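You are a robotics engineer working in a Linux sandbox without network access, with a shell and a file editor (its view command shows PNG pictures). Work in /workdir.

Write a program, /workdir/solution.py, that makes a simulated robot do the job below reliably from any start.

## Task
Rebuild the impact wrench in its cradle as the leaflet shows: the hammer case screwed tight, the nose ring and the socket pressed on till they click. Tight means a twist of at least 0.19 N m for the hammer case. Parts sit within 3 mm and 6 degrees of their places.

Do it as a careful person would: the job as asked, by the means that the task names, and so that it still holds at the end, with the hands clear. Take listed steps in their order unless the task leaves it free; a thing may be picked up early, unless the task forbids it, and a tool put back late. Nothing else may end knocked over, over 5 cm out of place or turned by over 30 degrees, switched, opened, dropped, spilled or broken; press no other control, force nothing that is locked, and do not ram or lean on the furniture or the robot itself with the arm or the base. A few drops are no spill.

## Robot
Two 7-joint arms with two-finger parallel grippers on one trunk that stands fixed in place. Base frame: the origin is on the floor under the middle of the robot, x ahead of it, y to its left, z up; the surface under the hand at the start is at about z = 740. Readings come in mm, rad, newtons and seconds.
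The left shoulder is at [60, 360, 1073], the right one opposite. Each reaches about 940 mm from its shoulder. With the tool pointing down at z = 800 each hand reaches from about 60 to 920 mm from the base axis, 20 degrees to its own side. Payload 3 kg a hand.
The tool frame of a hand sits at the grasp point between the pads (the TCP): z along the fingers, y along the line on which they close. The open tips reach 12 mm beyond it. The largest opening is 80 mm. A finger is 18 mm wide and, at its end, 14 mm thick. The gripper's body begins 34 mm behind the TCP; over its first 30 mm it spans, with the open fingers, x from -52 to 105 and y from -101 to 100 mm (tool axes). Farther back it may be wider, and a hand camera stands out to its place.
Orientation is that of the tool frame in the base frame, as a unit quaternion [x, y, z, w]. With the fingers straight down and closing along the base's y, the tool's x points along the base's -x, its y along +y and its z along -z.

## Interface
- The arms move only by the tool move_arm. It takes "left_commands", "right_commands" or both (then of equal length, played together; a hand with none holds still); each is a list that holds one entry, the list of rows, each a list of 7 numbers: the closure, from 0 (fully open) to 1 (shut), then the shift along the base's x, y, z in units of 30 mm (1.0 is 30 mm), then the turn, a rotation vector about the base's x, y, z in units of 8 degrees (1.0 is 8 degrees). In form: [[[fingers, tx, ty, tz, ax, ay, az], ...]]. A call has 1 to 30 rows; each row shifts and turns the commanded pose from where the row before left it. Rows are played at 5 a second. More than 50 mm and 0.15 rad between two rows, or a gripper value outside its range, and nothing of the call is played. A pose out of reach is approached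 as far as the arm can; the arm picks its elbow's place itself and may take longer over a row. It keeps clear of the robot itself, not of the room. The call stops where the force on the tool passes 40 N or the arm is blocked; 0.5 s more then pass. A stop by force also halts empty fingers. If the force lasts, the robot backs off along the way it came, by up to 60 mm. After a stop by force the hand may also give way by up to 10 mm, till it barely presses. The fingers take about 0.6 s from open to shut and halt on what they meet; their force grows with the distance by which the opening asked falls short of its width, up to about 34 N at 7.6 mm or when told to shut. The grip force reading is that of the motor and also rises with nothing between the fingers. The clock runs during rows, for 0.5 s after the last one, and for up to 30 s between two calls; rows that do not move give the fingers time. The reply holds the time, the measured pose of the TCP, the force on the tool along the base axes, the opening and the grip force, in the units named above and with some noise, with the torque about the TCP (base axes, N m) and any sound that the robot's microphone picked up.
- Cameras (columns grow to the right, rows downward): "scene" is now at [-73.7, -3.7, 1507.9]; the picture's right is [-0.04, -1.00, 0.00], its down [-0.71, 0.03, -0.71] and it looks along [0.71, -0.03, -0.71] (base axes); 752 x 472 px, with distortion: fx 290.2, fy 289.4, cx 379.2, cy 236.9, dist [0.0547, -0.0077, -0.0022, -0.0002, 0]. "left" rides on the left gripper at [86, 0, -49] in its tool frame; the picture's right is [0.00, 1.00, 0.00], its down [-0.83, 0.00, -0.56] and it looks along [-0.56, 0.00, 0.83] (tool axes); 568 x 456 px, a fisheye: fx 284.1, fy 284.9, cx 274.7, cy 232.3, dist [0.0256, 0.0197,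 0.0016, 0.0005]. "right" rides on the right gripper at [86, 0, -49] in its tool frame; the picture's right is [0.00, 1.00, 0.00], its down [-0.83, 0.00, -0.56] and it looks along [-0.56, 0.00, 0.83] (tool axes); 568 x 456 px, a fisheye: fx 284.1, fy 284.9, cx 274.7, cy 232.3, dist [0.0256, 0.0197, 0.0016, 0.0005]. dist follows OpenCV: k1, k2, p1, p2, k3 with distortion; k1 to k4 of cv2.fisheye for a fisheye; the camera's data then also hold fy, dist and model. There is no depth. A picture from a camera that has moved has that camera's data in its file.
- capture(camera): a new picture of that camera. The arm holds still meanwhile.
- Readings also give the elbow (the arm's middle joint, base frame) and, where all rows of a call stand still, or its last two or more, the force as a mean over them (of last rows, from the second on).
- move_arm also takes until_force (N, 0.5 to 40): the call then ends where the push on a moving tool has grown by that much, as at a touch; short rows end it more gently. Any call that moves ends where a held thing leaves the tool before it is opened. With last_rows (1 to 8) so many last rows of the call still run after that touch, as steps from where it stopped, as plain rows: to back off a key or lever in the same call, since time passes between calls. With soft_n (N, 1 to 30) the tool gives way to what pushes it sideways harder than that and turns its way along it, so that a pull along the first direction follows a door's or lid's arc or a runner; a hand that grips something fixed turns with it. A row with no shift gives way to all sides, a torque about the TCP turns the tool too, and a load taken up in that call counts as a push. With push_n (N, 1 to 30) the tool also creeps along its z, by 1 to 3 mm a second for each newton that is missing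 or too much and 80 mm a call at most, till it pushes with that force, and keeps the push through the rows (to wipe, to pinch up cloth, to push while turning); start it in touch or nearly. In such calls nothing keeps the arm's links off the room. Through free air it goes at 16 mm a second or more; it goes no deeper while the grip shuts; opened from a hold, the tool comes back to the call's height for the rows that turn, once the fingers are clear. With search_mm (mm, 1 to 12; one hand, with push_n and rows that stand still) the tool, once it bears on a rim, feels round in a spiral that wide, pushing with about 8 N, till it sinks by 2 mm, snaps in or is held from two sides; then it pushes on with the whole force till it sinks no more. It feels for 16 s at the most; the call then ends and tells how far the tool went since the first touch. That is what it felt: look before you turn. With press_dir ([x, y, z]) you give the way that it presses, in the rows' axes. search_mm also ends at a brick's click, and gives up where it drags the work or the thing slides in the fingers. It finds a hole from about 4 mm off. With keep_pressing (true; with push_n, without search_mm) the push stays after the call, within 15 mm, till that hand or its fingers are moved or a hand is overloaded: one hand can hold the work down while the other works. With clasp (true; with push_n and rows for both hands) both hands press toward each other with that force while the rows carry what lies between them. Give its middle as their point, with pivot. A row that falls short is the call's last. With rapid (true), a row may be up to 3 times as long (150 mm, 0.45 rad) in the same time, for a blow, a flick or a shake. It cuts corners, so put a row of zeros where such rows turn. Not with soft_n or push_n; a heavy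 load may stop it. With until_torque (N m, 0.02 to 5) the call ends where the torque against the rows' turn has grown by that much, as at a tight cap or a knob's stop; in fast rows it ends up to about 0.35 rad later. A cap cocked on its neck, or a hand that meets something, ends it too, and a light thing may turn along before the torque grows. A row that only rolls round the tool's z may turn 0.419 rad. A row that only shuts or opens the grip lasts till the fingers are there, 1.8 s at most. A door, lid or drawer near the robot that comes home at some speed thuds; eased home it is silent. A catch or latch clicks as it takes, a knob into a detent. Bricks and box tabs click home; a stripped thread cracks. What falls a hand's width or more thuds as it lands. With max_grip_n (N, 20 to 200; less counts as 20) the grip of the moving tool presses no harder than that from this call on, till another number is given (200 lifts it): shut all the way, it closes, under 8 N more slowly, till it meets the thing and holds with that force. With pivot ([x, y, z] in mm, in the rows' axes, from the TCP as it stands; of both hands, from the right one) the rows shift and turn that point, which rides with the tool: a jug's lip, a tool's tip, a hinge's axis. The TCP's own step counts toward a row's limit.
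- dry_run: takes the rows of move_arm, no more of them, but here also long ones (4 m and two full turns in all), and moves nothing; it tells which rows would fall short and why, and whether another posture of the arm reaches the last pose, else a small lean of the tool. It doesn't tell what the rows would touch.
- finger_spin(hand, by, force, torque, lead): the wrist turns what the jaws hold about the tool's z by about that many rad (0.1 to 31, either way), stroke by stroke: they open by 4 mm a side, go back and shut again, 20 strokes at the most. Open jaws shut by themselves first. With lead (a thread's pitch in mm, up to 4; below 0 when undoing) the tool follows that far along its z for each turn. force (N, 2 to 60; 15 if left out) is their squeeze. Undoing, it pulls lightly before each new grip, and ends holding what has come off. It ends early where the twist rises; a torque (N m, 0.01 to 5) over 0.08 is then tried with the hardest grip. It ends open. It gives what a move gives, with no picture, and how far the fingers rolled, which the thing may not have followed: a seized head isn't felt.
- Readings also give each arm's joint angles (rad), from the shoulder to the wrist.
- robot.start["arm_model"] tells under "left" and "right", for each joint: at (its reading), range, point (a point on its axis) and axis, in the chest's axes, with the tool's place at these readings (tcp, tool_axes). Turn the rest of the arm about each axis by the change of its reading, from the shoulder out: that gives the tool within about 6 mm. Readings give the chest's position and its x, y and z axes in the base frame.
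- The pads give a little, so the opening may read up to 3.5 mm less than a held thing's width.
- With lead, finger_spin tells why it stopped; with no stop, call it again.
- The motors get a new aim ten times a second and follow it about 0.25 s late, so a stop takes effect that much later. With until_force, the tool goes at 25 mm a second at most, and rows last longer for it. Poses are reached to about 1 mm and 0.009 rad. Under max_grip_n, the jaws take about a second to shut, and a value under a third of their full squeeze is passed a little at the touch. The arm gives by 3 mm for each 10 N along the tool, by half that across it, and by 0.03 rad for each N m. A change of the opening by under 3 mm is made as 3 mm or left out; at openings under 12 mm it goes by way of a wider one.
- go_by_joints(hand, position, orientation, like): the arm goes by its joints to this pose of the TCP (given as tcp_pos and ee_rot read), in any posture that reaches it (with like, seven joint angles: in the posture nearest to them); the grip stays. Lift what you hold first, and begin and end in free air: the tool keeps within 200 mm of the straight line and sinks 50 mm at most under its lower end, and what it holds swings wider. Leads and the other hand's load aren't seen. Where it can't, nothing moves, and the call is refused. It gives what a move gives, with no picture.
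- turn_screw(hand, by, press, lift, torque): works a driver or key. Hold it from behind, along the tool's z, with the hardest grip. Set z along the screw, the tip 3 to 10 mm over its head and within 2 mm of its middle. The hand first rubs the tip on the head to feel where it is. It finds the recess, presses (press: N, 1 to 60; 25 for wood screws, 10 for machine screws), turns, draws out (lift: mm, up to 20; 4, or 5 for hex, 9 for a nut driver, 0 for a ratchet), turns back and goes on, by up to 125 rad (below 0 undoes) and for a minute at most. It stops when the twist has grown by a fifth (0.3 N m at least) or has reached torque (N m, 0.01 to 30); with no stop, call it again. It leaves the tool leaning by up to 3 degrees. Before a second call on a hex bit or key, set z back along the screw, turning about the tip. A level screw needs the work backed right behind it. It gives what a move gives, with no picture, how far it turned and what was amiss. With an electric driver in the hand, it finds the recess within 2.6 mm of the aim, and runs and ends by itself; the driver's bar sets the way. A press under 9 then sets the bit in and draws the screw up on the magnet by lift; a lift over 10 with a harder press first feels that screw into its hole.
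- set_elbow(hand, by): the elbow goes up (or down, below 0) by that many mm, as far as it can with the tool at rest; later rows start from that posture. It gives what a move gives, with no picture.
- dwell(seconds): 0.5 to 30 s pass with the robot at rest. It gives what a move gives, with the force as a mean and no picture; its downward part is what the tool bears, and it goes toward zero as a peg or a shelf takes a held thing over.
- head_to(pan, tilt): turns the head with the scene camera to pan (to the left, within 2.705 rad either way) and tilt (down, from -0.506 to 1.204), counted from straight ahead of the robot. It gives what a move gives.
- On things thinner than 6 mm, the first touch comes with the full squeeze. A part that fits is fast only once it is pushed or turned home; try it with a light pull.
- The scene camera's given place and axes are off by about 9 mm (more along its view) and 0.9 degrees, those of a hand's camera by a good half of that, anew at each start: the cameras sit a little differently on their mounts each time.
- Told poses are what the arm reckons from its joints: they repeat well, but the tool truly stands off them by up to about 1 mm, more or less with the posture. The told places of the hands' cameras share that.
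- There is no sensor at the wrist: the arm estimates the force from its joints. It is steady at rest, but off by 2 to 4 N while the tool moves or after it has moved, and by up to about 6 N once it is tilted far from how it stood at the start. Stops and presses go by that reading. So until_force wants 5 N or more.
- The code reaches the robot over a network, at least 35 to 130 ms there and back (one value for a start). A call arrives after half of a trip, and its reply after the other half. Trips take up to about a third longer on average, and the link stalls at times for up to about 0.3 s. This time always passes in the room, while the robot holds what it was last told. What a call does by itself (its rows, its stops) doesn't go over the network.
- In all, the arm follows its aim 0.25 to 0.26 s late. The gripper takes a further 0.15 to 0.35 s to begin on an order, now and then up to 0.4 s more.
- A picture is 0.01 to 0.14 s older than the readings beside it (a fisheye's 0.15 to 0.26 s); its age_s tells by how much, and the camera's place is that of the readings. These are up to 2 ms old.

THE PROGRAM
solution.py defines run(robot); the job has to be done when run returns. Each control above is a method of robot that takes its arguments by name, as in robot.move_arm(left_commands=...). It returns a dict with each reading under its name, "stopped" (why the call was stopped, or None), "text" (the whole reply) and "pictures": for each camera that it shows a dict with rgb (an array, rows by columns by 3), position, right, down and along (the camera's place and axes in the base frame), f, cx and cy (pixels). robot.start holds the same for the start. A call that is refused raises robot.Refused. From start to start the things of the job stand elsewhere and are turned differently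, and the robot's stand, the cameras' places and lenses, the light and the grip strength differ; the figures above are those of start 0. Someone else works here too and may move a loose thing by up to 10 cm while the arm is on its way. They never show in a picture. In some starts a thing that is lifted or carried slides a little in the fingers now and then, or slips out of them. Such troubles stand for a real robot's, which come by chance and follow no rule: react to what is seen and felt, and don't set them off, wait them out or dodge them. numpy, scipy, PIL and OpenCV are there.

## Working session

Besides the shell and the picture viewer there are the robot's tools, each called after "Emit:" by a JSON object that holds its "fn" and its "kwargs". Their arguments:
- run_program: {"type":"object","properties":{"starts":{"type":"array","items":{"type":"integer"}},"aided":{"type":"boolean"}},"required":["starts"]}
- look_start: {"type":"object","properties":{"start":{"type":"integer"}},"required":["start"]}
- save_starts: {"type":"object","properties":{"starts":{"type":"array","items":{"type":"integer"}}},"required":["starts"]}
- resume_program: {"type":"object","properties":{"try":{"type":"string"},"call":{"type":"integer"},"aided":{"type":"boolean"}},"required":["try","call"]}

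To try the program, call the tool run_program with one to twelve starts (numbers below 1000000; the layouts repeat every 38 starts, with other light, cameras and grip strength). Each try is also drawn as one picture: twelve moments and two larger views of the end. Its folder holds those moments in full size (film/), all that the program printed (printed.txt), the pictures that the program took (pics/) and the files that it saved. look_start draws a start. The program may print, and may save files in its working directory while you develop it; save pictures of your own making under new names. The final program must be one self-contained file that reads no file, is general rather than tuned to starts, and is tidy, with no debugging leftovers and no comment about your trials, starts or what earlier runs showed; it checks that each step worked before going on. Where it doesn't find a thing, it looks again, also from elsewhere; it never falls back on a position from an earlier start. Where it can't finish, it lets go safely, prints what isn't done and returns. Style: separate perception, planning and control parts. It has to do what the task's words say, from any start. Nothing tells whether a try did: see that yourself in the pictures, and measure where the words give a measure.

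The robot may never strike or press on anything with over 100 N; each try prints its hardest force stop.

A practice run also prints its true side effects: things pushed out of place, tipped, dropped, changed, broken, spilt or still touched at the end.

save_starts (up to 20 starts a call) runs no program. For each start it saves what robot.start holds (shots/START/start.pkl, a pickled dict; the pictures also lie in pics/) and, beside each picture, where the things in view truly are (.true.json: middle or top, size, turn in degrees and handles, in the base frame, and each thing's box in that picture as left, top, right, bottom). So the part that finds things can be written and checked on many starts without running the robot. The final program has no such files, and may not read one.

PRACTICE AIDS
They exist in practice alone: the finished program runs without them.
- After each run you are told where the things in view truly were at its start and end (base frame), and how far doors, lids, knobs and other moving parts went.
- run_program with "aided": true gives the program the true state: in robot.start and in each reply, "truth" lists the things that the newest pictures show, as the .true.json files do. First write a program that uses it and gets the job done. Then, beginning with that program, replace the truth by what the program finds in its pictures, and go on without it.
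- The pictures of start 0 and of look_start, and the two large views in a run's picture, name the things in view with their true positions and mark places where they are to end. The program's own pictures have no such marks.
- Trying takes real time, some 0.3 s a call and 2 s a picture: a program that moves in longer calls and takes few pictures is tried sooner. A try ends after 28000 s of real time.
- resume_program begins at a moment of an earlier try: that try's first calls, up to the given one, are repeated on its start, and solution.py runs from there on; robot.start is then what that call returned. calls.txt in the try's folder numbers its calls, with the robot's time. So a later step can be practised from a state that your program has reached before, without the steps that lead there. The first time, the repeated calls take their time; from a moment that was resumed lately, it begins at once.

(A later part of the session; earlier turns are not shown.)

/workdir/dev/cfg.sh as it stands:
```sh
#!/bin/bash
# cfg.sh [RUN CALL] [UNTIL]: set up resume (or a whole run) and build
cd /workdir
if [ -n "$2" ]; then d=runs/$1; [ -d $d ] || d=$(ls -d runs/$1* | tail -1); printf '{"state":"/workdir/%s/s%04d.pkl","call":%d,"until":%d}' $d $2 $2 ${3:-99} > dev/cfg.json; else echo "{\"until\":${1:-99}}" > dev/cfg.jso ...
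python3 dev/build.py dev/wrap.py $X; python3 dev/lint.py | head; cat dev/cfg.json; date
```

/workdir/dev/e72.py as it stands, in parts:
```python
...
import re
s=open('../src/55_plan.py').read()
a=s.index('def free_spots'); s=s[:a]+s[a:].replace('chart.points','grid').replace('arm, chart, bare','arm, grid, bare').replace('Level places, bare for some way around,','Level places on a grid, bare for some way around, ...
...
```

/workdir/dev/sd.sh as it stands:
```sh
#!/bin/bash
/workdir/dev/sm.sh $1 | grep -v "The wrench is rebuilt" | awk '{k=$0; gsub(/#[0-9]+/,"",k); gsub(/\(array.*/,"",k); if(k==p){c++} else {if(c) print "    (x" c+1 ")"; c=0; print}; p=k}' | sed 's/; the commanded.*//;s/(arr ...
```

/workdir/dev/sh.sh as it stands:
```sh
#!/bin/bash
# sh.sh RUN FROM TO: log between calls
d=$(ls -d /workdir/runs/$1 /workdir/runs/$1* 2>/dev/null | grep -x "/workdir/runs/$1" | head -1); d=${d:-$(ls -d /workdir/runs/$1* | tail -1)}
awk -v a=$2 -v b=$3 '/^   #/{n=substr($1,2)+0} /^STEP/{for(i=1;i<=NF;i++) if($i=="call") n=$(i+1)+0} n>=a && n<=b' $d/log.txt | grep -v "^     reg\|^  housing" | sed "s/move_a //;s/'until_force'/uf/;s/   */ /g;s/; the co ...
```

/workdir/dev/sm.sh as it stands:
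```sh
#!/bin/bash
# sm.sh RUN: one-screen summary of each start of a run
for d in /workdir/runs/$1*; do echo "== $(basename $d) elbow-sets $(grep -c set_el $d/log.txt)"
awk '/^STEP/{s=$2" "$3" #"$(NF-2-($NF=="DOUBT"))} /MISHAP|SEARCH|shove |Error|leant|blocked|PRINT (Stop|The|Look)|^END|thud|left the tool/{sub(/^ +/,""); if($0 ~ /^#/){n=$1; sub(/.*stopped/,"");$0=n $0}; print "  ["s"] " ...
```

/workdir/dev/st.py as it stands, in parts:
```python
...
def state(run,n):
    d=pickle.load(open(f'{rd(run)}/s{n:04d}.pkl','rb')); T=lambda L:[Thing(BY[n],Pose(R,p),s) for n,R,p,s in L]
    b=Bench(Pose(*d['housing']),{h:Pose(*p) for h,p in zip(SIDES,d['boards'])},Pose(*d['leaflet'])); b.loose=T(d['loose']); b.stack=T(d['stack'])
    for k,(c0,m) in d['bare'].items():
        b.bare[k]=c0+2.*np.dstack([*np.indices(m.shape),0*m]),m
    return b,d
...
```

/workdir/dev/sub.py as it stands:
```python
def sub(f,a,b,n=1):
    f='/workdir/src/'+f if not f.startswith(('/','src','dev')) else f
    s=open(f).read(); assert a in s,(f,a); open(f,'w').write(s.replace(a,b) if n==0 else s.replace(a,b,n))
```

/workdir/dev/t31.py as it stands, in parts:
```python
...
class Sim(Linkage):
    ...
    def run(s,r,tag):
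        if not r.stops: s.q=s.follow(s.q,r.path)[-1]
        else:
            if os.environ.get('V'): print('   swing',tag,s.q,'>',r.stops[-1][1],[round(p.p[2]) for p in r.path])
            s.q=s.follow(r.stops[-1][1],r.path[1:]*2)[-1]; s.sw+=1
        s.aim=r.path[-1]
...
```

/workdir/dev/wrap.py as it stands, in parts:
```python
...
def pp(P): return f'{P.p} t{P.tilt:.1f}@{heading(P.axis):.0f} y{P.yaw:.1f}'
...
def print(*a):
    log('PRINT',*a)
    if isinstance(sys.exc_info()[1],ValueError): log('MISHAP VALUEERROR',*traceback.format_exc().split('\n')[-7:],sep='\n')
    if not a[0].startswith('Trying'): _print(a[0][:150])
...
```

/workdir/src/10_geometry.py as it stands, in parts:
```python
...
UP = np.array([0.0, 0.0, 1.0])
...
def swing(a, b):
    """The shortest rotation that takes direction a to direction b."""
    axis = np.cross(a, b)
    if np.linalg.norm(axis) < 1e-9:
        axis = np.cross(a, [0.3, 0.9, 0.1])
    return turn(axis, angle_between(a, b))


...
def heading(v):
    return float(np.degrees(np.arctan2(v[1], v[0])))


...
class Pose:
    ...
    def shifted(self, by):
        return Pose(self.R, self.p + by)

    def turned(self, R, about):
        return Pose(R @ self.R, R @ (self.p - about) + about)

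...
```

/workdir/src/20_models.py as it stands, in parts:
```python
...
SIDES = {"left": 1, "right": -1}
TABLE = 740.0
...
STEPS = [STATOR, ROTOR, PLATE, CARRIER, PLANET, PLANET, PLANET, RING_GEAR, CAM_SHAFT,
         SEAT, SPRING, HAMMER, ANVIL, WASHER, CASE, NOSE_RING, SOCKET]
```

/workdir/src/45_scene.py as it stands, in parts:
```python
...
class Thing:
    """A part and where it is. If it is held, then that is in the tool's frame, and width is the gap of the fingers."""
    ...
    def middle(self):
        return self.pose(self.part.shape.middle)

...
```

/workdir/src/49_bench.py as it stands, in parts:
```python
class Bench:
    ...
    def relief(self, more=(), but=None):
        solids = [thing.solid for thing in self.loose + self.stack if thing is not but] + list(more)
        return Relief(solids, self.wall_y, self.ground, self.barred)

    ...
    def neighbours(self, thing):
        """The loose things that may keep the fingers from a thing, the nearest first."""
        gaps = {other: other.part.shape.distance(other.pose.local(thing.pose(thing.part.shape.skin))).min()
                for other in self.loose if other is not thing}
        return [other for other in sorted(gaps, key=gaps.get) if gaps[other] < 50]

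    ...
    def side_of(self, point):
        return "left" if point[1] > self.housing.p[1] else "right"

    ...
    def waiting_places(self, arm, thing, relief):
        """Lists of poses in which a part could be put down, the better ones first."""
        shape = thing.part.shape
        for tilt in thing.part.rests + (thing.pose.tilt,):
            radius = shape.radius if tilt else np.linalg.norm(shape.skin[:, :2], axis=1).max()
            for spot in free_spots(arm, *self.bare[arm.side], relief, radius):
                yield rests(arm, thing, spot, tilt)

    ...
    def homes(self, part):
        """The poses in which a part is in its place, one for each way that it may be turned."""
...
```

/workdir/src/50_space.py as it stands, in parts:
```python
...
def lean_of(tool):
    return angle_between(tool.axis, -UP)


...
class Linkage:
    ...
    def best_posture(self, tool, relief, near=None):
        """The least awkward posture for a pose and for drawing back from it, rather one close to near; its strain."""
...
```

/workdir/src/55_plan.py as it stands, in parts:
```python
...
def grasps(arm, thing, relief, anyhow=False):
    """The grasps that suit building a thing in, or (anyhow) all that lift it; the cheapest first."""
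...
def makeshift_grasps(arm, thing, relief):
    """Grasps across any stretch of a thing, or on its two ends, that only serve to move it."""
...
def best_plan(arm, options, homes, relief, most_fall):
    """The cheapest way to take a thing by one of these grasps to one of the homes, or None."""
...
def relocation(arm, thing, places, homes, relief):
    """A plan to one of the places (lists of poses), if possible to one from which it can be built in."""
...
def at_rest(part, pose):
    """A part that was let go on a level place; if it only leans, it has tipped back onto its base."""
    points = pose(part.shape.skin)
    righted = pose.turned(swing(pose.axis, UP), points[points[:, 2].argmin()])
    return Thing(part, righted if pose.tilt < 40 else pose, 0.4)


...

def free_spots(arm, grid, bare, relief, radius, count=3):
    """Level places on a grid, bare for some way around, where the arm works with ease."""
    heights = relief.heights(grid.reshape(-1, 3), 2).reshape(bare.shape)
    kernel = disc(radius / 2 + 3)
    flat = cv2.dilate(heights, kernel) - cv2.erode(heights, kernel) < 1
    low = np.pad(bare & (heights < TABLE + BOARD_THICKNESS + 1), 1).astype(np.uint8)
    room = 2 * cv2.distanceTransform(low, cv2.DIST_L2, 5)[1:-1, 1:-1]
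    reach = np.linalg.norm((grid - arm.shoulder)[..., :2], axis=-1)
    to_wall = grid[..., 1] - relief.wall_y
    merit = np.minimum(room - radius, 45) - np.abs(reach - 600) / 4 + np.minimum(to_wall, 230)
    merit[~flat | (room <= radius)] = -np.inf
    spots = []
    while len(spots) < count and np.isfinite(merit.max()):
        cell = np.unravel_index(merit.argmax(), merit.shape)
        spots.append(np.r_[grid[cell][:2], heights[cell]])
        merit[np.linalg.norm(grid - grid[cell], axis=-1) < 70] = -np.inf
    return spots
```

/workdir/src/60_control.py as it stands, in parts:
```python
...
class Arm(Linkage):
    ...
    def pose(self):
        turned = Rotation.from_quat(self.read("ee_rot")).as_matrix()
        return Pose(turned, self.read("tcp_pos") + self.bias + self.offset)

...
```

```bash
cd /workdir; dev/sd.sh 045 | cut -c1-150 | grep -v "END\|elbow"; n=$(grep -m1 "STEP 14" runs/045_start87/log.txt | grep -o "call [0-9]*" | cut -c6-); dev/sh.sh 045_start87 $n $((n+45)) 190 | grep -v "plan None"
```

```text
  [2 bearing #70] SEARCH left ['bearing plate']
  [0 stator #30] #46 in row 3 (left hand): the held thing left the tool
  [0 stator #30] MISHAP the stator has moved
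  [0 stator #41] SEARCH left ['stator']
  [0 stator #65] #82 in row 9 (left hand): the held thing left the tool
  [0 stator #65] MISHAP the fingers do not hold the stator
  [0 stator #83] SEARCH left ['stator']
  [0 stator #111] SEARCH left []
  [14 hammer #400] #412 in row 3 (right hand): the held thing left the tool
  [14 hammer #400] MISHAP the fingers do not hold the hammer case
  [14 hammer #413] #414#414 move_a r20  [ 576.9 -134.5  921.1] F[ 1.2  0.8 -0.2] w80.0 E-257,1355 q0.2,0.7  {'heard': 'thud, thud
  [14 hammer #413] SEARCH right ['hammer case']
  [14 hammer #447] SEARCH right []
  [14 hammer #475] SEARCH left ['hammer case']
  [14 hammer #504] SEARCH right ['hammer case']
  [14 hammer #529] SEARCH left ['hammer case']
  [14 hammer #554] SEARCH left []
  [14 hammer #584] SEARCH right ['hammer case']
  [14 hammer #615] PRINT Stopping: the hammer case is not to be found. Not built in: hammer case, nose ring, socket.
  [7 ring #157] #166 in row 6 (left hand): the held thing left the tool
  [7 ring #157] MISHAP the fingers do not hold the ring gear
  [7 ring #167] SEARCH left ['ring gear']
  [8 cam #208] #217 in row 4 (left hand): the held thing left the tool
  [8 cam #208] MISHAP the fingers do not hold the cam shaft
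  [8 cam #218] SEARCH left ['cam shaft']
STEP 14 hammer case call 387 t=809s cpu=130
 #388 r17 [827.4 -178.3 887.7] F[-0.5 0.5 1.2] w79.6 E-305,1160 q-0.2,1.2 
 #390 r27 [827.6 -178. 887.5] F[-1.2 0.5 1.2] w79.6 E-276,1162 q0.1,1.2 
 rec hammer [784.74 -158.07 779.37] t90.6@-26 y-26.3 s0.56
 plan cost 6.9 grasp [826.58 -178.83 778.91] lean 0 yaw 154 home [564.14 -124.61 769.7 ] t90.0@-132 y-132.0 fall 0.0
 plan cost 8.4 grasp [515.96 -178.11 769.7 ] lean 30 yaw 48 home [664.89 0.69 806.25] t0.0@0 y0.1 fall 0.0
 #392 r30 [826.9 -178.9 827.9] F[0.1 0.9 1.7] w68.6 E-313,1130 q-0.3,1.1 
 #393 r1 [826.9 -178.9 827.9] F[-0.1 0.8 1.6] w68.6 E-313,1130 q-0.3,1.1 
 reach_f hammer [785.27 -158.17 779.39] t90.6@-26 y-26.3 s0.48
 #395 r15 {uf: 8} [828.2 -178.7 777.3] F[-0.3 -0.5 1.8] w68.6 E-308,1094 q-0.3,1.1 
 #396 r4 [828.1 -178.8 777.3] F[-0.5 -0.3 1.8] w58.1 E-308,1094 q-0.3,1.1 
 #397 r21 [534.1 -159.4 787.2] F[0.8 -0.1 -0.4] w58.1 E-278,1322 q-0.0,0.4 
 #398 r17 {uf: 5} [534.3 -159. 768.9] F[-0.2 -0.6 -0.5] w58.1 E-274,1311 q-0.0,0.3 stopped in row 15 (right hand): touch 
 #399 r4 [534.3 -159. 768.6] F[-0.5 0. 1. ] w65.1 E-274,1311 q-0.0,0.3 
 #400 r10 [533.9 -159. 818.2] F[0.2 1.8 -2.2] w65.1 E-287,1338 q-0.0,0.4 
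STEP 14 hammer case call 400 t=832s cpu=136
 #401 r13 [533.1 -159.6 879.6] F[-0.2 1.4 0.9] w80.0 E-295,1364 q0.1,0.6 
 #403 r26 [533. -160. 879.9] F[-1.2 0.8 -0.9] w80.0 E-317,1364 q-0.1,0.6 
 rec hammer [565.55 -123.03 770.41] t91.1@-132 y-131.9 s0.58
 plan cost 8.5 grasp [517.41 -176.56 768.97] lean 31 yaw 48 home [664.89 0.69 806.25] t0.0@0 y0.1 fall 0.0
 swing [0.17 0.22 0.23 2.35 -0.09 0.58 -2.15] > [0.43 0.24 0. 2.47 1.95 0.22 -2.3 ]
 #405 r2 [533. -160. 879.9] F[-1.1 1. -0.9] w71.0 E-317,1364 q-0.1,0.6 
 #406 go_by_ r0 [532.1 -148. 867. ] F[-0.4 0.9 -0.4] w71.0 E-308,1361 q0.9,0.4 
 #407 go_by_ r0 [500.4 -196.1 835.9] F[-0.5 1.5 -0.1] w71.0 E-294,1359 q1.9,0.2 
 #408 r5 [500.7 -196.1 811.6] F[-2.2 1.2 -1.1] w71.0 E-286,1347 q2.1,0.2 
 reach_f hammer [565.87 -122.94 770.43] t91.2@-132 y-132.0 s0.38
 #410 r15 {uf: 8} [517.9 -177.5 768.6] F[-1.3 -0.2 0.6] w71.0 E-261,1314 q2.2,0.3 
 #411 r4 [517.8 -177.5 768.5] F[-1.7 -0.9 0.7] w57.7 E-261,1314 q2.2,0.3 
 swing [0.48 0.48 -0.04 2.3 2.18 0.27 -2.53] > [0.62 0.24 -0.06 1.93 -1.56 0.47 -1.26]
 #412 r3 [518.1 -177.9 822.9] F[-2.4 1.9 -1.4] w46.4 E-281,1345 q2.0,0.2 stopped in row 3 (right hand): the held thing left the tool 
 #413 r4 [518.2 -177.8 822.9] F[-2.3 2. -1.4] w56.6 E-281,1345 q2.0,0.2 
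 MISHAP the fingers do not hold the hammer case
PRINT Trying again: the fingers do not hold the hammer case.
STEP 14 hammer case call 413 t=846s cpu=140
 #414 r20 [576.9 -134.5 921.1] F[1.2 0.8 -0.2] w80.0 E-257,1355 q0.2,0.7 {'heard': 'thud, thud, thud'}
 #416 r18 [577. -399.6 921.5] F[-1. 1.7 1. ] w80.0 E-330,1372 q0.2,0.7 
 #418 r18 [561.4 -414.6 920.7] F[-0.1 2.7 0.5] w80.0 E-352,1378 q0.1,0.7 
 #420 r14 [641.3 -243.5 921.3] F[-0.1 0.8 1. ] w80.0 E-285,1344 q0.2,0.8 
 #422 r14 [760.8 -394.1 921. ] F[-0.9 0.9 1.1] w80.0 E-318,1274 q0.3,1.0 
 #424 r14 [822.6 -212. 937.3] F[0.5 -0.4 0.5] w80.0 E-278,1219 q0.5,1.1 
 #426 r16 [796.6 -400.9 945.1] F[-1. 1.9 -0.7] w80.0 E-284,1269 q0.6,0.8 
 swing [0.49 0.72 -0.67 1.6 0.63 0.76 -0.42] > [0.34 0.8 -0.07 1.29 -0.08 0.73 0.36]
 #428 r2 [796.6 -400.9 945.2] F[-0.9 2. -0.7] w80.0 E-284,1269 q0.6,0.8 
 #429 go_by_ r0 [837.9 -134.7 953.1] F[-2.3 1.2 0. ] w80.0 E-269,1234 q-0.1,0.7 
 #430 r5 [837.8 -134.9 953. ] F[-2.2 1.4 0. ] w80.0 E-269,1234 q-0.1,0.7 
 #432 r13 [745.5 -215.9 920.9] F[-0.3 1.8 1. ] w80.0 E-287,1281 q0.1,1.0 
```

```bash
cd /workdir/dev; cat > t66.py <<'E'
from st import *
b,d=state('045_start87',387)
ims=[]
for s in SIDES:
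    g,m=b.bare[s]; print(g[0,0],g[-1,-1]); ims.append((m*255).astype(np.uint8)[::-1,::-1])
cv2.imwrite('/workdir/pics/a.png',np.hstack([i[:255] for i in ims]))
E
python3 t66.py; cat > t67.py <<'E'
# hops of the first plan for every layout
from t31 import *
from multiprocessing import Pool
def one(run):
    f=sorted(glob.glob(run+'/s0*.pkl'))[0]; b,d=state(run[14:],int(f[-8:-4])); out=[]
    while len(b.stack)<17:
        part=STEPS[len(b.stack)]; th=next((t for t in b.loose if t.part is part),None)
        if th is not None:
            arm=Sim(b.side_of(th.middle)); txt=''
            if th.pose.tilt>45:
              for hop in range(3):
                rel=b.relief(but=th); p=best_plan(arm,grasps(arm,th,rel),b.homes(part),rel,part.fall)
                if p: txt+=f' ={p.cost:.0f}'*bool(txt); break
                p=relocation(arm,th,b.waiting_places(arm,th,b.relief()),b.homes(part),rel)
                if not p: txt+=' STUCK'; break
                th.pose=at_rest(part,p.setting.home).pose; txt+=f' >{th.middle[0]:.0f},{th.middle[1]-b.housing.p[1]:.0f} t{th.pose.tilt:.0f} c{p.cost:.0f}'
            if txt: out.append(part.name[-6:]+txt)
            b.loose.remove(th)
        b.stack.append(Thing(part,b.homes(part)[0]))
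    return out and run[-2:]+' '+' | '.join(out)
runs=sorted(r for p in sys.argv[1:] for r in glob.glob(f'/workdir/runs/{p}*'))
with Pool(2) as p:
    for o in p.imap(one,runs): o and print(o,flush=True)
E
time python3 t67.py 039_start5 042 044 045 > /tmp/hop0.txt; cat /tmp/hop0.txt
```

```text
[474.89 -19.31 753.  ] [992.89 618.69 753.  ]
[ 474.89 -619.31  753.  ] [992.89  18.69 753.  ]
50 r case >763,-220 t90 c9 =9
51 r case >888,-380 t90 c8 =10 | socket >764,-300 t90 c8 =9
52 r case >889,-380 t90 c8 =8
53 anvil >561,-30 t96 c10 =12 | r case >891,-368 t90 c16 =8 | socket >753,-296 t90 c6 =9
55 r case >903,-360 t90 c13 =8
57 r case >887,-246 t90 c14 =7
58 socket >703,-174 t90 c7 =9
59 rotor >665,472 t90 c7 =11 | r case >867,-418 t90 c15 =6
60 rotor >660,470 t90 c10 =9 | socket >702,-196 t90 c7 =9
62 anvil >565,-46 t96 c9 =12 | r case >545,-68 t90 c13 =8
63 r case >761,-218 t90 c11 =8
64 rotor >648,478 t90 c14 =11 | r case >890,-376 t90 c14 =8 | socket >580,-130 t90 c8 =12
65 r case >670,-302 t0 c14 =1
68 rotor >658,458 t90 c8 =11 | r case >762,-218 t90 c8 =8 | socket >706,-186 t90 c8 =9
71 rotor >650,472 t90 c9 =10 | r case >900,-380 t90 c14 =7
72 anvil >690,-204 t96 c16 =12 | r case >904,-314 t90 c8 =8
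73 rotor >665,470 t90 c9 =10
74 rotor >660,466 t90 c10 =9 | r case >762,-220 t90 c10 =8
75 r case >890,-324 t90 c10 =6 | socket >706,-186 t90 c7 =11
76 r case >907,-330 t90 c11 =8
77 r case >887,-342 t90 c10 =8
78 rotor >653,450 t90 c11 =10 | anvil >565,-44 t96 c15 =12 | r case >751,-218 t90 c10 =8
79 socket >718,-188 t90 c8 =9
80 r case >544,-374 t90 c7 =8 | socket >730,-164 t90 c8 =9
81 anvil >539,-42 t95 c9 =12 | r case >903,-316 t90 c10 =7 | socket >695,-186 t90 c8 =9
83 rotor >669,482 t90 c9 =10 | r case >763,-218 t90 c14 =8 | socket >655,-402 t90 c8 =12
85 r case >634,-434 t90 c8 =7
87 r case >533,-160 t90 c7 =8
88 r case >549,-56 t90 c10 =8
89 r case >886,-386 t90 c8 =10 | socket >672,-220 t90 c8 =9
real	1m30.401s
user	2m51.731s
sys	0m1.052s
```

View /workdir/pics/a.png

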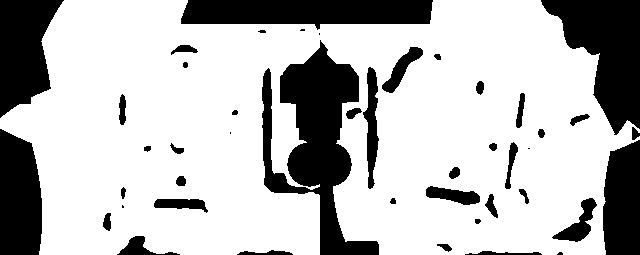

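```bash
cd /workdir/dev; cat > e73.py <<'E'
from sub import sub
sub('55_plan.py','''    to_wall = grid[..., 1] - relief.wall_y
    merit = np.minimum(room - radius, 45) - np.abs(reach - 600) / 4 + np.minimum(to_wall, 230)
''','''    to_wall, to_edge = grid[..., 1] - relief.wall_y, grid[..., 0] - grid[0, 0, 0]
    merit = (np.minimum(room - radius, 45) - np.abs(reach - 600) / 4 + np.minimum(to_wall, 230)
             + 0.7 * np.minimum(to_edge, 170))
''')
sub('55_plan.py','''radius, count=3):
    """Level places on a grid, bare for some way around, where the arm works with ease."""''','''radius, count=5):
    """Level places on a grid, bare for some way around, within easy reach and away from the table's front edge."""''')
E
python3 e73.py; cd ..; dev/cfg.sh | grep -v attr; cd dev; time python3 t67.py 039_start5 042 044 045 > /tmp/hop1.txt; diff /tmp/hop0.txt /tmp/hop1.txt | grep "^>"
```

```text
{"until":99}
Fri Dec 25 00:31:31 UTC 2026
> 53 anvil >755,-298 t96 c10 =13 | r case >891,-368 t90 c16 =8 | socket >753,-296 t90 c6 =9
> 62 anvil >751,-194 t96 c9 =13 | r case >889,-360 t90 c14 =8
> 64 rotor >648,478 t90 c14 =11 | r case >890,-376 t90 c14 =8 | socket >706,-186 t90 c8 =9
> 78 rotor >653,450 t90 c11 =10 | anvil >835,-400 t96 c15 =13 | r case >751,-218 t90 c10 =8
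> 80 r case >658,-412 t90 c7 =9 | socket >730,-164 t90 c8 =9
> 81 anvil >683,-196 t96 c9 >649,-328 t96 c7 >683,-180 t0 c15 | r case >903,-316 t90 c10 =7 | socket >695,-186 t90 c8 =9
> 85 r case >644,-434 t90 c8 =7
> 87 r case >899,-372 t90 c9 =8
> 88 r case >893,-360 t90 c14 =8
real	1m35.352s
user	3m2.044s
sys	0m1.061s
```

```bash
cd /workdir; sed -i 's/radius, count=5):/radius, count=8):/' src/55_plan.py; dev/cfg.sh | grep -v attr; cd dev; time python3 t67.py 039_start5 042 044 045 > /tmp/hop2.txt; diff /tmp/hop1.txt /tmp/hop2.txt | grep "^>"; (python3 t62.py 1 200 > /tmp/a1.txt &); python3 t62.py 2 200; sleep 20; cat /tmp/a1.txt; cd ..; dev/sh.sh 045_start87 30 135 150 | grep -v "^ #" | head -40
```

```text
{"until":99}
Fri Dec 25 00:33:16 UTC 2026
NONE  039_start50 282 ring gear [950. 137. 747.] t0@-139 r960 d918 bore -100 0
NONE  039_start50 330 ring gear [930. 150. 747.] t0@-104 r943 d895 bore -100 0
NONE  039_start50 362 ring gear [912.  28. 747.] t0@-139 r913 d915 bore -100 0
shove  039_start53 240 anvil [773. -60. 759.] t92@88 r776 d774 bore -1 0
NONE  039_start51 219 spring [ 854. -244.  750.] t0@30 r888 d802 bore -99 1
NONE  037_start29 240 spring [ 885. -131.  750.] t0@-87 r894 d856 bore 0 0
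NONE  039_start50 370 ring gear [909.  12. 747.] t0@-134 r909 d917 bore -100 0
NONE  036_start33 110 rotor [ 970. -417.  753.] t89@-87 r1056 d912 bore 1 0
Counter({'direct': 79, 'reloc': 13, 'NONE': 7, 'shove': 1})
shove  036_start37 155 ring gear [843.  12. 747.] t0@-180 r843 d857 bore -100 0
NONE  036_start34 323 hammer case [ 967. -350.  770.] t90@-135 r1028 d907 bore -50 0
NONE  039_start50 278 ring gear [863.   8. 747.] t0@-118 r863 d877 bore -100 0
NONE NOVIEW 039_start50 362 ring gear [965. 162. 747.] t0@-139 r978 d926 bore -100 0
NONE NOVIEW 036_start33 110 rotor [1028. -487.  753.] t89@-87 r1137 d976 bore 1 0
STEP 0 stator call 30 t=200s cpu=41
 rec stator [842.97 337.43 744.96] t12.8@4 y0.2 s0.58
 plan cost 9.5 grasp [850.73 337.93 779.09] lean 8 yaw -11 home [664.89 0.69 772.75] t0.0@0 y-14.9 fall 22.5
 reach_f stator [842.39 337.48 744.96] t12.8@4 y0.2 s0.04
 MISHAP the stator has moved
PRINT Trying again: the stator has moved.
STEP 0 stator call 37 t=239s cpu=45
 rec stator [859.38 347. 761.11] t81.0@180 y180.0 s0.18
STEP 0 stator call 41 t=248s cpu=47
 SEARCH left ['stator']
 board [700.59 265.56 739.87] t0.0@-15 y-0.1 s0.62
 found stator [940. 340. 757.] t1 s0.66
STEP 0 stator call 65 t=293s cpu=53
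 swing [0.66 0.59 -0.31 1.66 0.21 0.94 -0.77] > [0.01 1.07 0.02 1.22 -0.03 0.33 1.61]
 swing [0.02 1.07 -0. 1.21 0. 0.34 1.59] > [-0. 1.07 0.03 1.21 -0.06 0.33 -2.56]
 rec stator [939.68 340.17 740.41] t0.0@-139 y-0.1 s0.60
 plan cost 14.2 grasp [939.68 340.17 775.41] lean 38 yaw -184 home [664.89 0.69 772.75] t0.0@0 y0.1 fall 23.1
 reach_f stator [939.9 340.35 740.41] t0.0@-26 y-0.1 s0.54
 MISHAP the fingers do not hold the stator
PRINT Trying again: the fingers do not hold the stator.
STEP 0 stator call 83 t=319s cpu=56
 swing [0.47 0.89 -0.49 1.16 0.59 1.13 -1.32] > [0. 0.59 -0.07 1.64 0.09 0.66 -0.11]
 SEARCH left ['stator']
 board [700.58 265.64 739.86] t0.0@-20 y-0.1 s0.63
 found stator [864. 249. 756.] t1 s0.71
STEP 0 stator call 111 t=365s cpu=63
 SEARCH left []
 board [700.56 265.46 739.9 ] t0.0@-66 y-0.1 s0.64
STEP 0 stator call 135 t=400s cpu=69
real	1m45.683s
user	3m21.065s
sys	0m1.219s
```

```bash
cd /workdir/dev; cat > t68.py <<'E'
from t31 import *
def case(run,n,mid):
    b,d=state(run,n); part=b.next_part; th=next(t for t in b.loose if t.part is part)
    P=th.pose
    if P.tilt<45: P=P.turned(swing(P.axis,UP),th.middle)
    th.pose=P.shifted(np.array(mid)-P(part.shape.middle)); th.pose=th.pose.shifted((TABLE-th.pose(part.shape.skin)[:,2].min())*UP); arm=Sim(b.side_of(th.middle)); rel=b.relief(but=th)
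    G=grasps(arm,th,rel,True); M=makeshift_grasps(arm,th,rel)
    ok=[g for g in G+M if np.isfinite(arm.best_posture(g.tool,rel)[1])]
    print(part.name,mid,'leaflet',pp(b.leaflet),'grasps',len(G),len(M),'posture ok',len(ok),'leans',sorted(Counter(round(lean_of(g.tool)/5)*5 for g in G+M).items()),sorted(Counter(round(lean_of(g.tool)/5)*5 for g in ok).items()))
    print('  nb',[(t.part.name,t.middle.round()) for t in b.neighbours(th)])
    for g in (G+M)[:6]:
        q,s=arm.best_posture(g.tool,rel); print('   ',f'{g.cost:.1f} lean {lean_of(g.tool):.0f} hd {heading(g.tool.axis):.0f}',q,s)
case('039_start51',219,(854,-244,750)); case('037_start29',240,(885,-131,750)); case('039_start50',278,(863,8,747)); case('036_start37',155,(843,12,747))
E
python3 t68.py; grep -n "^SPRING" -A7 ../src/20_models.py; cat /tmp/a1.txt
```

```text
spring (854, -244, 750) leaflet [ 933.45 -195.36  740.  ] t60.0@180 y0.0 grasps 0 2 posture ok 2 leans [(5, 2)] [(5, 2)]
  nb [('hammer case', array([ 777., -290.,  779.]))]
    10.3 lean 5 hd 0 [ 0.14  1.25  0.02  0.87 -0.04  0.93 -2.98] 0.0012301848711490193
    9.8 lean 5 hd 0 [ 0.15  1.25 -0.01  0.87  0.    0.93  0.14] 0.0004078085008728999
spring (885, -131, 750) leaflet [933.84 -61.61 740.  ] t60.0@-166 y14.0 grasps 0 0 posture ok 0 leans [] []
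  nb []
ring gear (863, 8, 747) leaflet [ 937.89 -128.27  740.  ] t60.0@176 y-4.0 grasps 0 0 posture ok 0 leans [] []
  nb []
ring gear (843, 12, 747) leaflet [928.79  -7.86 740.  ] t60.0@-176 y4.0 grasps 0 0 posture ok 0 leans [] []
  nb []
142:SPRING = Part("spring", Shape(
143-    tubes=[(10.1, 13.6, 1, 21)], rims=[(13.5, 1.2), (13.5, 20.8), (10.1, 20.9), (10, 1.5)],
144-    walls=[(13.9, 2, 13.9, 20)]),
145-    tone=(-0.5, -1.23, -0.1), waist=(27.6, 1, 21), holds=(16,), seat=24.2, mate="cam shaft", rests=(0, 25, 90),
146-    two_way=True)
147-HAMMER = Part("hammer", Shape(
148-    tubes=[(6.5, 23.3, 0, 22)], boxes=[((s * 18.3, 0, 25.5), (4.2, 4.5, 3.5)) for s in (-1, 1)],
149-    rims=[(23.2, 0.3), (23.3, 22), (6.55, 22)], walls=[(23.25, 0, 23.25, 22)],
shove  036_start37 155 ring gear [843.  12. 747.] t0@-180 r843 d857 bore -100 0
NONE  036_start34 323 hammer case [ 967. -350.  770.] t90@-135 r1028 d907 bore -50 0
NONE  039_start50 278 ring gear [863.   8. 747.] t0@-118 r863 d877 bore -100 0
NONE NOVIEW 039_start50 362 ring gear [965. 162. 747.] t0@-139 r978 d926 bore -100 0
NONE NOVIEW 036_start33 110 rotor [1028. -487.  753.] t89@-87 r1137 d976 bore 1 0
NONE NOVIEW 037_start46 262 hammer [ 689. -587.  755.] t0@162 r905 d669 bore 0 0
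Counter({'direct': 51, 'reloc': 5, 'NONE': 5, 'shove': 1})
```

Emit:
{"fn": "run_program", "kwargs": {"starts": [90,91,92,93,94,95,96,97,98,99]}}

```text
start 90: the program ran to its end; ended at 1055 s after 418 calls; force stops 0; side effects: none; picture: runs/046_start90/film.png
truly, at the start (base frame, mm): copper wound stator middle [588.0, 173.0, 765.0], turned 11.0 degrees; magnet rotor middle [644.0, 409.0, 752.0], turned -178.0 degrees; bearing plate middle [766.0, 163.0, 755.0], turned 120.0 degrees; planet carrier middle [560.0, 325.0, 754.0], turned 167.0 degrees; brass planet gear middle [775.0, 335.0, 758.0], turned -90.0 degrees; brass planet gear middle [785.0, 295.0, 758.0], turned -90.0 degrees; brass planet gear middle [775.0, 257.0, 758.0], turned -90.0 degrees; ring gear middle [843.0, 191.0, 752.0], turned 167.0 degrees; cam shaft middle [738.0, 197.0, 774.0], turned 119.0 degrees; brass spring seat middle [630.0, -200.0, 761.0], turned -90.0 degrees; blue spring middle [579.0, -182.0, 760.0], turned -82.0 degrees; impact hammer middle [580.0, -421.0, 755.0], turned 103.0 degrees; winged anvil middle [843.0, -174.0, 761.0], turned -163.0 degrees; white thrust washer middle [697.0, -262.0, 758.0], turned -90.0 degrees; hammer case middle [768.0, -202.0, 778.0], turned -168.0 degrees; rubber nose ring middle [806.0, -315.0, 754.0], turned -138.0 degrees
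truly, at the end (base frame, mm): hammer case middle [665.0, 0.0, 852.0], turned -121.0 degrees; rubber nose ring middle [665.0, 0.0, 894.0], turned -131.0 degrees; black nut socket middle [665.0, 0.0, 920.0], turned -89.0 degrees; hammer parts board middle [700.0, -265.0, 751.0], turned -90.0 degrees; motor parts board middle [700.0, 265.0, 751.0], turned -90.0 degrees; stripped wrench body middle [733.0, 1.0, 805.0], turned -90.0 degrees; service cradle middle [740.0, 0.0, 767.0], turned -90.0 degrees; wrench leaflet middle [1026.0, -113.0, 873.0], turned -86.0 degrees
The wrench is rebuilt.

start 91: the program ran to its end; ended at 1192 s after 455 calls; force stops 0; side effects: none; picture: runs/046_start91/film.png
truly, at the start (base frame, mm): copper wound stator middle [567.0, 376.0, 760.0], turned 141.0 degrees; magnet rotor middle [608.0, 179.0, 781.0], turned 12.0 degrees; bearing plate middle [571.0, 283.0, 751.0], turned 144.0 degrees; planet carrier middle [666.0, 300.0, 758.0], turned -92.0 degrees; brass planet gear middle [787.0, 329.0, 758.0], turned -93.0 degrees; brass planet gear middle [795.0, 288.0, 758.0], turned -93.0 degrees; brass planet gear middle [783.0, 251.0, 758.0], turned -93.0 degrees; ring gear middle [723.0, 162.0, 756.0], turned -99.0 degrees; cam shaft middle [694.0, 388.0, 765.0], turned -79.0 degrees; brass spring seat middle [621.0, -190.0, 761.0], turned -91.0 degrees; blue spring middle [775.0, -243.0, 760.0], turned -111.0 degrees; impact hammer middle [596.0, -371.0, 761.0], turned 77.0 degrees; winged anvil middle [716.0, -120.0, 749.0], turned -23.0 degrees; white thrust washer middle [687.0, -253.0, 758.0], turned -91.0 degrees; hammer case middle [837.0, -177.0, 774.0], turned 0.0 degrees; rubber nose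 ring middle [590.0, -291.0, 754.0], turned -133.0 degrees
truly, at the end (base frame, mm): hammer case middle [666.0, 0.0, 852.0], turned -129.0 degrees; rubber nose ring middle [666.0, 0.0, 894.0], turned -134.0 degrees; black nut socket middle [666.0, 0.0, 920.0], turned -88.0 degrees; hammer parts board middle [690.0, -256.0, 751.0], turned -91.0 degrees; motor parts board middle [708.0, 263.0, 751.0], turned -93.0 degrees; stripped wrench body middle [734.0, 1.0, 805.0], turned -90.0 degrees; service cradle middle [740.0, 0.0, 767.0], turned -90.0 degrees; wrench leaflet middle [1020.0, -37.0, 873.0], turned -85.0 degrees
The wrench is rebuilt.

start 92: the program ran to its end; ended at 685 s after 393 calls; force stops 0; side effects: none; picture: runs/046_start92/film.png
truly, at the start (base frame, mm): copper wound stator middle [556.0, 182.0, 761.0], turned 144.0 degrees; magnet rotor middle [838.0, 216.0, 772.0], turned 121.0 degrees; bearing plate middle [625.0, 90.0, 751.0], turned 175.0 degrees; planet carrier middle [692.0, 340.0, 749.0], turned -4.0 degrees; brass planet gear middle [775.0, 285.0, 758.0], turned -90.0 degrees; brass planet gear middle [785.0, 245.0, 758.0], turned -90.0 degrees; brass planet gear middle [775.0, 207.0, 758.0], turned -90.0 degrees; ring gear middle [706.0, 276.0, 756.0], turned 74.0 degrees; cam shaft middle [640.0, 157.0, 774.0], turned -107.0 degrees; brass spring seat middle [630.0, -250.0, 761.0], turned -90.0 degrees; blue spring middle [566.0, -241.0, 756.0], turned -33.0 degrees; impact hammer middle [599.0, -391.0, 764.0], turned -25.0 degrees; winged anvil middle [541.0, -320.0, 749.0], turned 111.0 degrees; white thrust washer middle [697.0, -312.0, 758.0], turned -90.0 degrees; hammer case middle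 [785.0, -221.0, 778.0], turned -153.0 degrees; rubber nose ring middle [757.0, -337.0, 754.0], turned -18.0 degrees
truly, at the end (base frame, mm): bearing plate middle [665.0, -50.0, 811.0], turned -154.0 degrees; ring gear middle [666.0, -51.0, 823.0], turned 105.0 degrees; cam shaft middle [666.0, -50.0, 856.0], turned -90.0 degrees; brass spring seat middle [667.0, -51.0, 840.0], turned -105.0 degrees; blue spring middle [565.0, -241.0, 756.0], turned -32.0 degrees; impact hammer middle [599.0, -391.0, 764.0], turned -25.0 degrees; winged anvil middle [541.0, -320.0, 749.0], turned 111.0 degrees; white thrust washer middle [697.0, -312.0, 758.0], turned -90.0 degrees; hammer case middle [788.0, -229.0, 778.0], turned -66.0 degrees; rubber nose ring middle [757.0, -337.0, 754.0], turned -18.0 degrees; black nut socket middle [735.0, -444.0, 754.0], turned 39.0 degrees; hammer parts board middle [700.0, -315.0, 751.0], turned -90.0 degrees; motor parts board middle [700.0, 215.0, 751.0], turned -90.0 degrees; stripped wrench body middle [733.0, -50.0, 805.0], turned -90.0 degrees; service cradle middle [740.0, -50.0, 767.0], turned -90.0 degrees; wrench leaflet middle [1034.0, -30.0, 873.0], turned -92.0 degrees
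Stopping: the spring could not be built in. Not built in: spring, hammer, anvil, thrust washer, hammer case, nose ring, socket.

start 93: the program ran to its end; ended at 1085 s after 435 calls; force stops 0; side effects: none; picture: runs/046_start93/film.png
truly, at the start (base frame, mm): copper wound stator middle [687.0, 227.0, 765.0], turned -57.0 degrees; magnet rotor middle [589.0, 313.0, 781.0], turned -106.0 degrees; bearing plate middle [728.0, 141.0, 752.0], turned -105.0 degrees; planet carrier middle [723.0, 370.0, 756.0], turned -179.0 degrees; brass planet gear middle [780.0, 337.0, 758.0], turned -80.0 degrees; brass planet gear middle [797.0, 299.0, 758.0], turned -80.0 degrees; brass planet gear middle [794.0, 260.0, 758.0], turned -80.0 degrees; ring gear middle [621.0, 173.0, 756.0], turned 2.0 degrees; cam shaft middle [687.0, 162.0, 774.0], turned -179.0 degrees; brass spring seat middle [630.0, -200.0, 761.0], turned -90.0 degrees; blue spring middle [741.0, -144.0, 755.0], turned -101.0 degrees; impact hammer middle [552.0, -349.0, 759.0], turned 97.0 degrees; winged anvil middle [748.0, -230.0, 770.0], turned 168.0 degrees; white thrust washer middle [697.0, -262.0, 758.0], turned -90.0 degrees; hammer case middle [913.0, -209.0, 769.0], turned -2.0 degrees; rubber nose ring middle [775.0, -310.0, 754.0], turned -90.0 degrees
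truly, at the end (base frame, mm): hammer case middle [666.0, 0.0, 852.0], turned 25.0 degrees; rubber nose ring middle [666.0, 0.0, 894.0], turned -48.0 degrees; black nut socket middle [666.0, 0.0, 920.0], turned -90.0 degrees; hammer parts board middle [700.0, -265.0, 751.0], turned -90.0 degrees; motor parts board middle [718.0, 255.0, 751.0], turned -80.0 degrees; stripped wrench body middle [734.0, 0.0, 805.0], turned -90.0 degrees; service cradle middle [740.0, 0.0, 767.0], turned -90.0 degrees; wrench leaflet middle [1027.0, -13.0, 873.0], turned -88.0 degrees
The wrench is rebuilt.

start 94: the program ran to its end; ended at 1061 s after 409 calls; force stops 0; side effects: none; picture: runs/046_start94/film.png
truly, at the start (base frame, mm): copper wound stator middle [660.0, 132.0, 765.0], turned -168.0 degrees; magnet rotor middle [761.0, 319.0, 752.0], turned 7.0 degrees; bearing plate middle [658.0, 56.0, 755.0], turned 62.0 degrees; planet carrier middle [562.0, 44.0, 754.0], turned 43.0 degrees; brass planet gear middle [756.0, 243.0, 758.0], turned -84.0 degrees; brass planet gear middle [770.0, 204.0, 758.0], turned -84.0 degrees; brass planet gear middle [764.0, 166.0, 758.0], turned -84.0 degrees; ring gear middle [831.0, 110.0, 753.0], turned 30.0 degrees; cam shaft middle [663.0, 290.0, 769.0], turned 14.0 degrees; brass spring seat middle [630.0, -300.0, 761.0], turned -90.0 degrees; blue spring middle [834.0, -370.0, 756.0], turned 71.0 degrees; impact hammer middle [553.0, -520.0, 755.0], turned -53.0 degrees; winged anvil middle [579.0, -316.0, 770.0], turned 9.0 degrees; white thrust washer middle [697.0, -362.0, 758.0], turned -90.0 degrees; hammer case middle [794.0, -278.0, 778.0], turned -87.0 degrees; rubber nose ring middle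 [550.0, -390.0, 745.0], turned 103.0 degrees
truly, at the end (base frame, mm): hammer case middle [665.0, -100.0, 852.0], turned -96.0 degrees; rubber nose ring middle [665.0, -100.0, 894.0], turned 155.0 degrees; black nut socket middle [665.0, -100.0, 920.0], turned 172.0 degrees; motor parts board middle [688.0, 166.0, 751.0], turned -84.0 degrees; hammer parts board middle [700.0, -365.0, 751.0], turned -90.0 degrees; stripped wrench body middle [734.0, -100.0, 805.0], turned -90.0 degrees; service cradle middle [740.0, -100.0, 767.0], turned -90.0 degrees; wrench leaflet middle [1021.0, -154.0, 873.0], turned -85.0 degrees
The wrench is rebuilt.

start 95: the program ran to its end; ended at 949 s after 372 calls; force stops 0; side effects: none; picture: runs/046_start95/film.png
truly, at the start (base frame, mm): copper wound stator middle [628.0, 298.0, 765.0], turned -87.0 degrees; magnet rotor middle [652.0, 185.0, 781.0], turned -124.0 degrees; bearing plate middle [704.0, 138.0, 754.0], turned 129.0 degrees; planet carrier middle [580.0, 154.0, 758.0], turned 96.0 degrees; brass planet gear middle [767.0, 320.0, 758.0], turned -87.0 degrees; brass planet gear middle [779.0, 281.0, 758.0], turned -87.0 degrees; brass planet gear middle [771.0, 243.0, 758.0], turned -87.0 degrees; ring gear middle [778.0, 186.0, 756.0], turned -87.0 degrees; cam shaft middle [695.0, 278.0, 778.0], turned 82.0 degrees; brass spring seat middle [630.0, -200.0, 761.0], turned -90.0 degrees; blue spring middle [593.0, -138.0, 751.0], turned 124.0 degrees; impact hammer middle [604.0, -378.0, 762.0], turned 27.0 degrees; winged anvil middle [764.0, -237.0, 770.0], turned -5.0 degrees; white thrust washer middle [697.0, -262.0, 758.0], turned -90.0 degrees; hammer case middle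 [788.0, -109.0, 769.0], turned 89.0 degrees; rubber nose ring middle [775.0, -310.0, 754.0], turned -90.0 degrees
truly, at the end (base frame, mm): hammer case middle [666.0, 0.0, 852.0], turned -21.0 degrees; rubber nose ring middle [666.0, 0.0, 894.0], turned -75.0 degrees; black nut socket middle [666.0, 0.0, 920.0], turned -94.0 degrees; motor parts board middle [695.0, 247.0, 751.0], turned -87.0 degrees; hammer parts board middle [700.0, -265.0, 751.0], turned -90.0 degrees; stripped wrench body middle [734.0, 0.0, 805.0], turned -90.0 degrees; service cradle middle [740.0, 0.0, 767.0], turned -90.0 degrees; wrench leaflet middle [1032.0, 82.0, 873.0], turned -78.0 degrees
The wrench is rebuilt.

start 96: the program ran to its end; ended at 1095 s after 440 calls; force stops 0; side effects: none; picture: runs/046_start96/film.png
truly, at the start (base frame, mm): copper wound stator middle [566.0, 269.0, 762.0], turned -113.0 degrees; magnet rotor middle [765.0, 184.0, 781.0], turned 8.0 degrees; bearing plate middle [840.0, 180.0, 751.0], turned 124.0 degrees; planet carrier middle [618.0, 194.0, 758.0], turned -64.0 degrees; brass planet gear middle [775.0, 335.0, 758.0], turned -90.0 degrees; brass planet gear middle [785.0, 295.0, 758.0], turned -90.0 degrees; brass planet gear middle [775.0, 257.0, 758.0], turned -90.0 degrees; ring gear middle [572.0, 386.0, 751.0], turned -110.0 degrees; cam shaft middle [696.0, 382.0, 771.0], turned 93.0 degrees; brass spring seat middle [629.0, -186.0, 761.0], turned -91.0 degrees; blue spring middle [753.0, -170.0, 760.0], turned 141.0 degrees; impact hammer middle [641.0, -453.0, 755.0], turned -149.0 degrees; winged anvil middle [844.0, -321.0, 761.0], turned -115.0 degrees; white thrust washer middle [695.0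, -249.0, 758.0], turned -91.0 degrees; hammer case middle [837.0, -220.0, 776.0], turned -23.0 degrees; rubber nose ring middle [772.0, -298.0, 754.0], turned -91.0 degrees
truly, at the end (base frame, mm): hammer case middle [666.0, 0.0, 852.0], turned 104.0 degrees; rubber nose ring middle [666.0, 0.0, 894.0], turned -90.0 degrees; black nut socket middle [666.0, 0.0, 920.0], turned -96.0 degrees; hammer parts board middle [698.0, -252.0, 751.0], turned -91.0 degrees; motor parts board middle [700.0, 265.0, 751.0], turned -90.0 degrees; stripped wrench body middle [734.0, 1.0, 805.0], turned -90.0 degrees; service cradle middle [740.0, 0.0, 767.0], turned -90.0 degrees; wrench leaflet middle [1024.0, -25.0, 873.0], turned -90.0 degrees
The wrench is rebuilt.

start 97: the program ran to its end; ended at 1008 s after 400 calls; force stops 0; side effects: none; picture: runs/046_start97/film.png
truly, at the start (base frame, mm): copper wound stator middle [755.0, 144.0, 765.0], turned -64.0 degrees; magnet rotor middle [762.0, 265.0, 762.0], turned 7.0 degrees; bearing plate middle [845.0, 300.0, 752.0], turned -169.0 degrees; planet carrier middle [704.0, 365.0, 754.0], turned 66.0 degrees; brass planet gear middle [783.0, 317.0, 758.0], turned -88.0 degrees; brass planet gear middle [794.0, 277.0, 758.0], turned -88.0 degrees; brass planet gear middle [786.0, 239.0, 758.0], turned -88.0 degrees; ring gear middle [667.0, 197.0, 756.0], turned -20.0 degrees; cam shaft middle [566.0, 359.0, 765.0], turned 16.0 degrees; brass spring seat middle [630.0, -200.0, 761.0], turned -90.0 degrees; blue spring middle [578.0, -190.0, 760.0], turned -130.0 degrees; impact hammer middle [544.0, -352.0, 755.0], turned -29.0 degrees; winged anvil middle [735.0, -192.0, 770.0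], turned -116.0 degrees; white thrust washer middle [697.0, -262.0, 758.0], turned -90.0 degrees; hammer case middle [911.0, -201.0, 769.0], turned -12.0 degrees; rubber nose ring middle [775.0, -310.0, 754.0], turned -90.0 degrees
truly, at the end (base frame, mm): hammer case middle [666.0, 0.0, 852.0], turned 35.0 degrees; rubber nose ring middle [666.0, 0.0, 894.0], turned -78.0 degrees; black nut socket middle [666.0, 0.0, 920.0], turned -1.0 degrees; motor parts board middle [710.0, 245.0, 751.0], turned -88.0 degrees; hammer parts board middle [700.0, -265.0, 751.0], turned -90.0 degrees; stripped wrench body middle [734.0, 0.0, 805.0], turned -90.0 degrees; service cradle middle [740.0, 0.0, 767.0], turned -90.0 degrees; wrench leaflet middle [1025.0, -50.0, 873.0], turned -86.0 degrees
The wrench is rebuilt.

start 98: the program ran to its end; ended at 961 s after 386 calls; force stops 0; side effects: none; picture: runs/046_start98/film.png
truly, at the start (base frame, mm): copper wound stator middle [582.0, 208.0, 765.0], turned -50.0 degrees; magnet rotor middle [875.0, 220.0, 752.0], turned 96.0 degrees; bearing plate middle [644.0, 78.0, 755.0], turned -20.0 degrees; planet carrier middle [825.0, 282.0, 755.0], turned 161.0 degrees; brass planet gear middle [771.0, 243.0, 758.0], turned -85.0 degrees; brass planet gear middle [784.0, 204.0, 758.0], turned -85.0 degrees; brass planet gear middle [777.0, 165.0, 758.0], turned -85.0 degrees; ring gear middle [838.0, 88.0, 753.0], turned 142.0 degrees; cam shaft middle [718.0, 199.0, 778.0], turned -91.0 degrees; brass spring seat middle [630.0, -300.0, 761.0], turned -90.0 degrees; blue spring middle [840.0, -360.0, 751.0], turned -32.0 degrees; impact hammer middle [608.0, -440.0, 764.0], turned 158.0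 degrees; winged anvil middle [647.0, -240.0, 761.0], turned -57.0 degrees; white thrust washer middle [697.0, -362.0, 758.0], turned -90.0 degrees; hammer case middle [799.0, -290.0, 778.0], turned 99.0 degrees; rubber nose ring middle [775.0, -410.0, 754.0], turned -90.0 degrees
truly, at the end (base frame, mm): hammer case middle [666.0, -100.0, 852.0], turned -127.0 degrees; rubber nose ring middle [666.0, -100.0, 894.0], turned -72.0 degrees; black nut socket middle [667.0, -100.0, 920.0], turned -94.0 degrees; motor parts board middle [702.0, 167.0, 751.0], turned -85.0 degrees; hammer parts board middle [700.0, -365.0, 751.0], turned -90.0 degrees; stripped wrench body middle [734.0, -99.0, 805.0], turned -90.0 degrees; service cradle middle [740.0, -100.0, 767.0], turned -90.0 degrees; wrench leaflet middle [1032.0, -50.0, 873.0], turned -100.0 degrees
The wrench is rebuilt.

start 99: the program ran to its end; ended at 957 s after 380 calls; force stops 0; side effects: none; picture: runs/046_start99/film.png
truly, at the start (base frame, mm): copper wound stator middle [838.0, 196.0, 762.0], turned 146.0 degrees; magnet rotor middle [748.0, 305.0, 781.0], turned 5.0 degrees; bearing plate middle [670.0, 146.0, 751.0], turned -83.0 degrees; planet carrier middle [630.0, 201.0, 758.0], turned 128.0 degrees; brass planet gear middle [772.0, 338.0, 758.0], turned -88.0 degrees; brass planet gear middle [783.0, 299.0, 758.0], turned -88.0 degrees; brass planet gear middle [774.0, 260.0, 758.0], turned -88.0 degrees; ring gear middle [556.0, 346.0, 752.0], turned -166.0 degrees; cam shaft middle [750.0, 206.0, 774.0], turned -21.0 degrees; brass spring seat middle [630.0, -200.0, 761.0], turned -90.0 degrees; blue spring middle [555.0, -181.0, 751.0], turned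 138.0 degrees; impact hammer middle [639.0, -350.0, 764.0], turned -176.0 degrees; winged anvil middle [847.0, -180.0, 766.0], turned -114.0 degrees; white thrust washer middle [697.0, -262.0, 758.0], turned -90.0 degrees; hammer case middle [755.0, -173.0, 778.0], turned -75.0 degrees; rubber nose ring middle [775.0, -310.0, 754.0], turned -90.0 degrees
truly, at the end (base frame, mm): hammer case middle [666.0, 0.0, 852.0], turned -121.0 degrees; rubber nose ring middle [666.0, 0.0, 894.0], turned -90.0 degrees; black nut socket middle [667.0, 0.0, 920.0], turned 88.0 degrees; hammer parts board middle [700.0, -265.0, 751.0], turned -90.0 degrees; motor parts board middle [700.0, 266.0, 751.0], turned -88.0 degrees; stripped wrench body middle [734.0, 1.0, 805.0], turned -90.0 degrees; service cradle middle [740.0, 0.0, 767.0], turned -90.0 degrees; wrench leaflet middle [1029.0, 6.0, 873.0], turned -84.0 degrees
The wrench is rebuilt.
```

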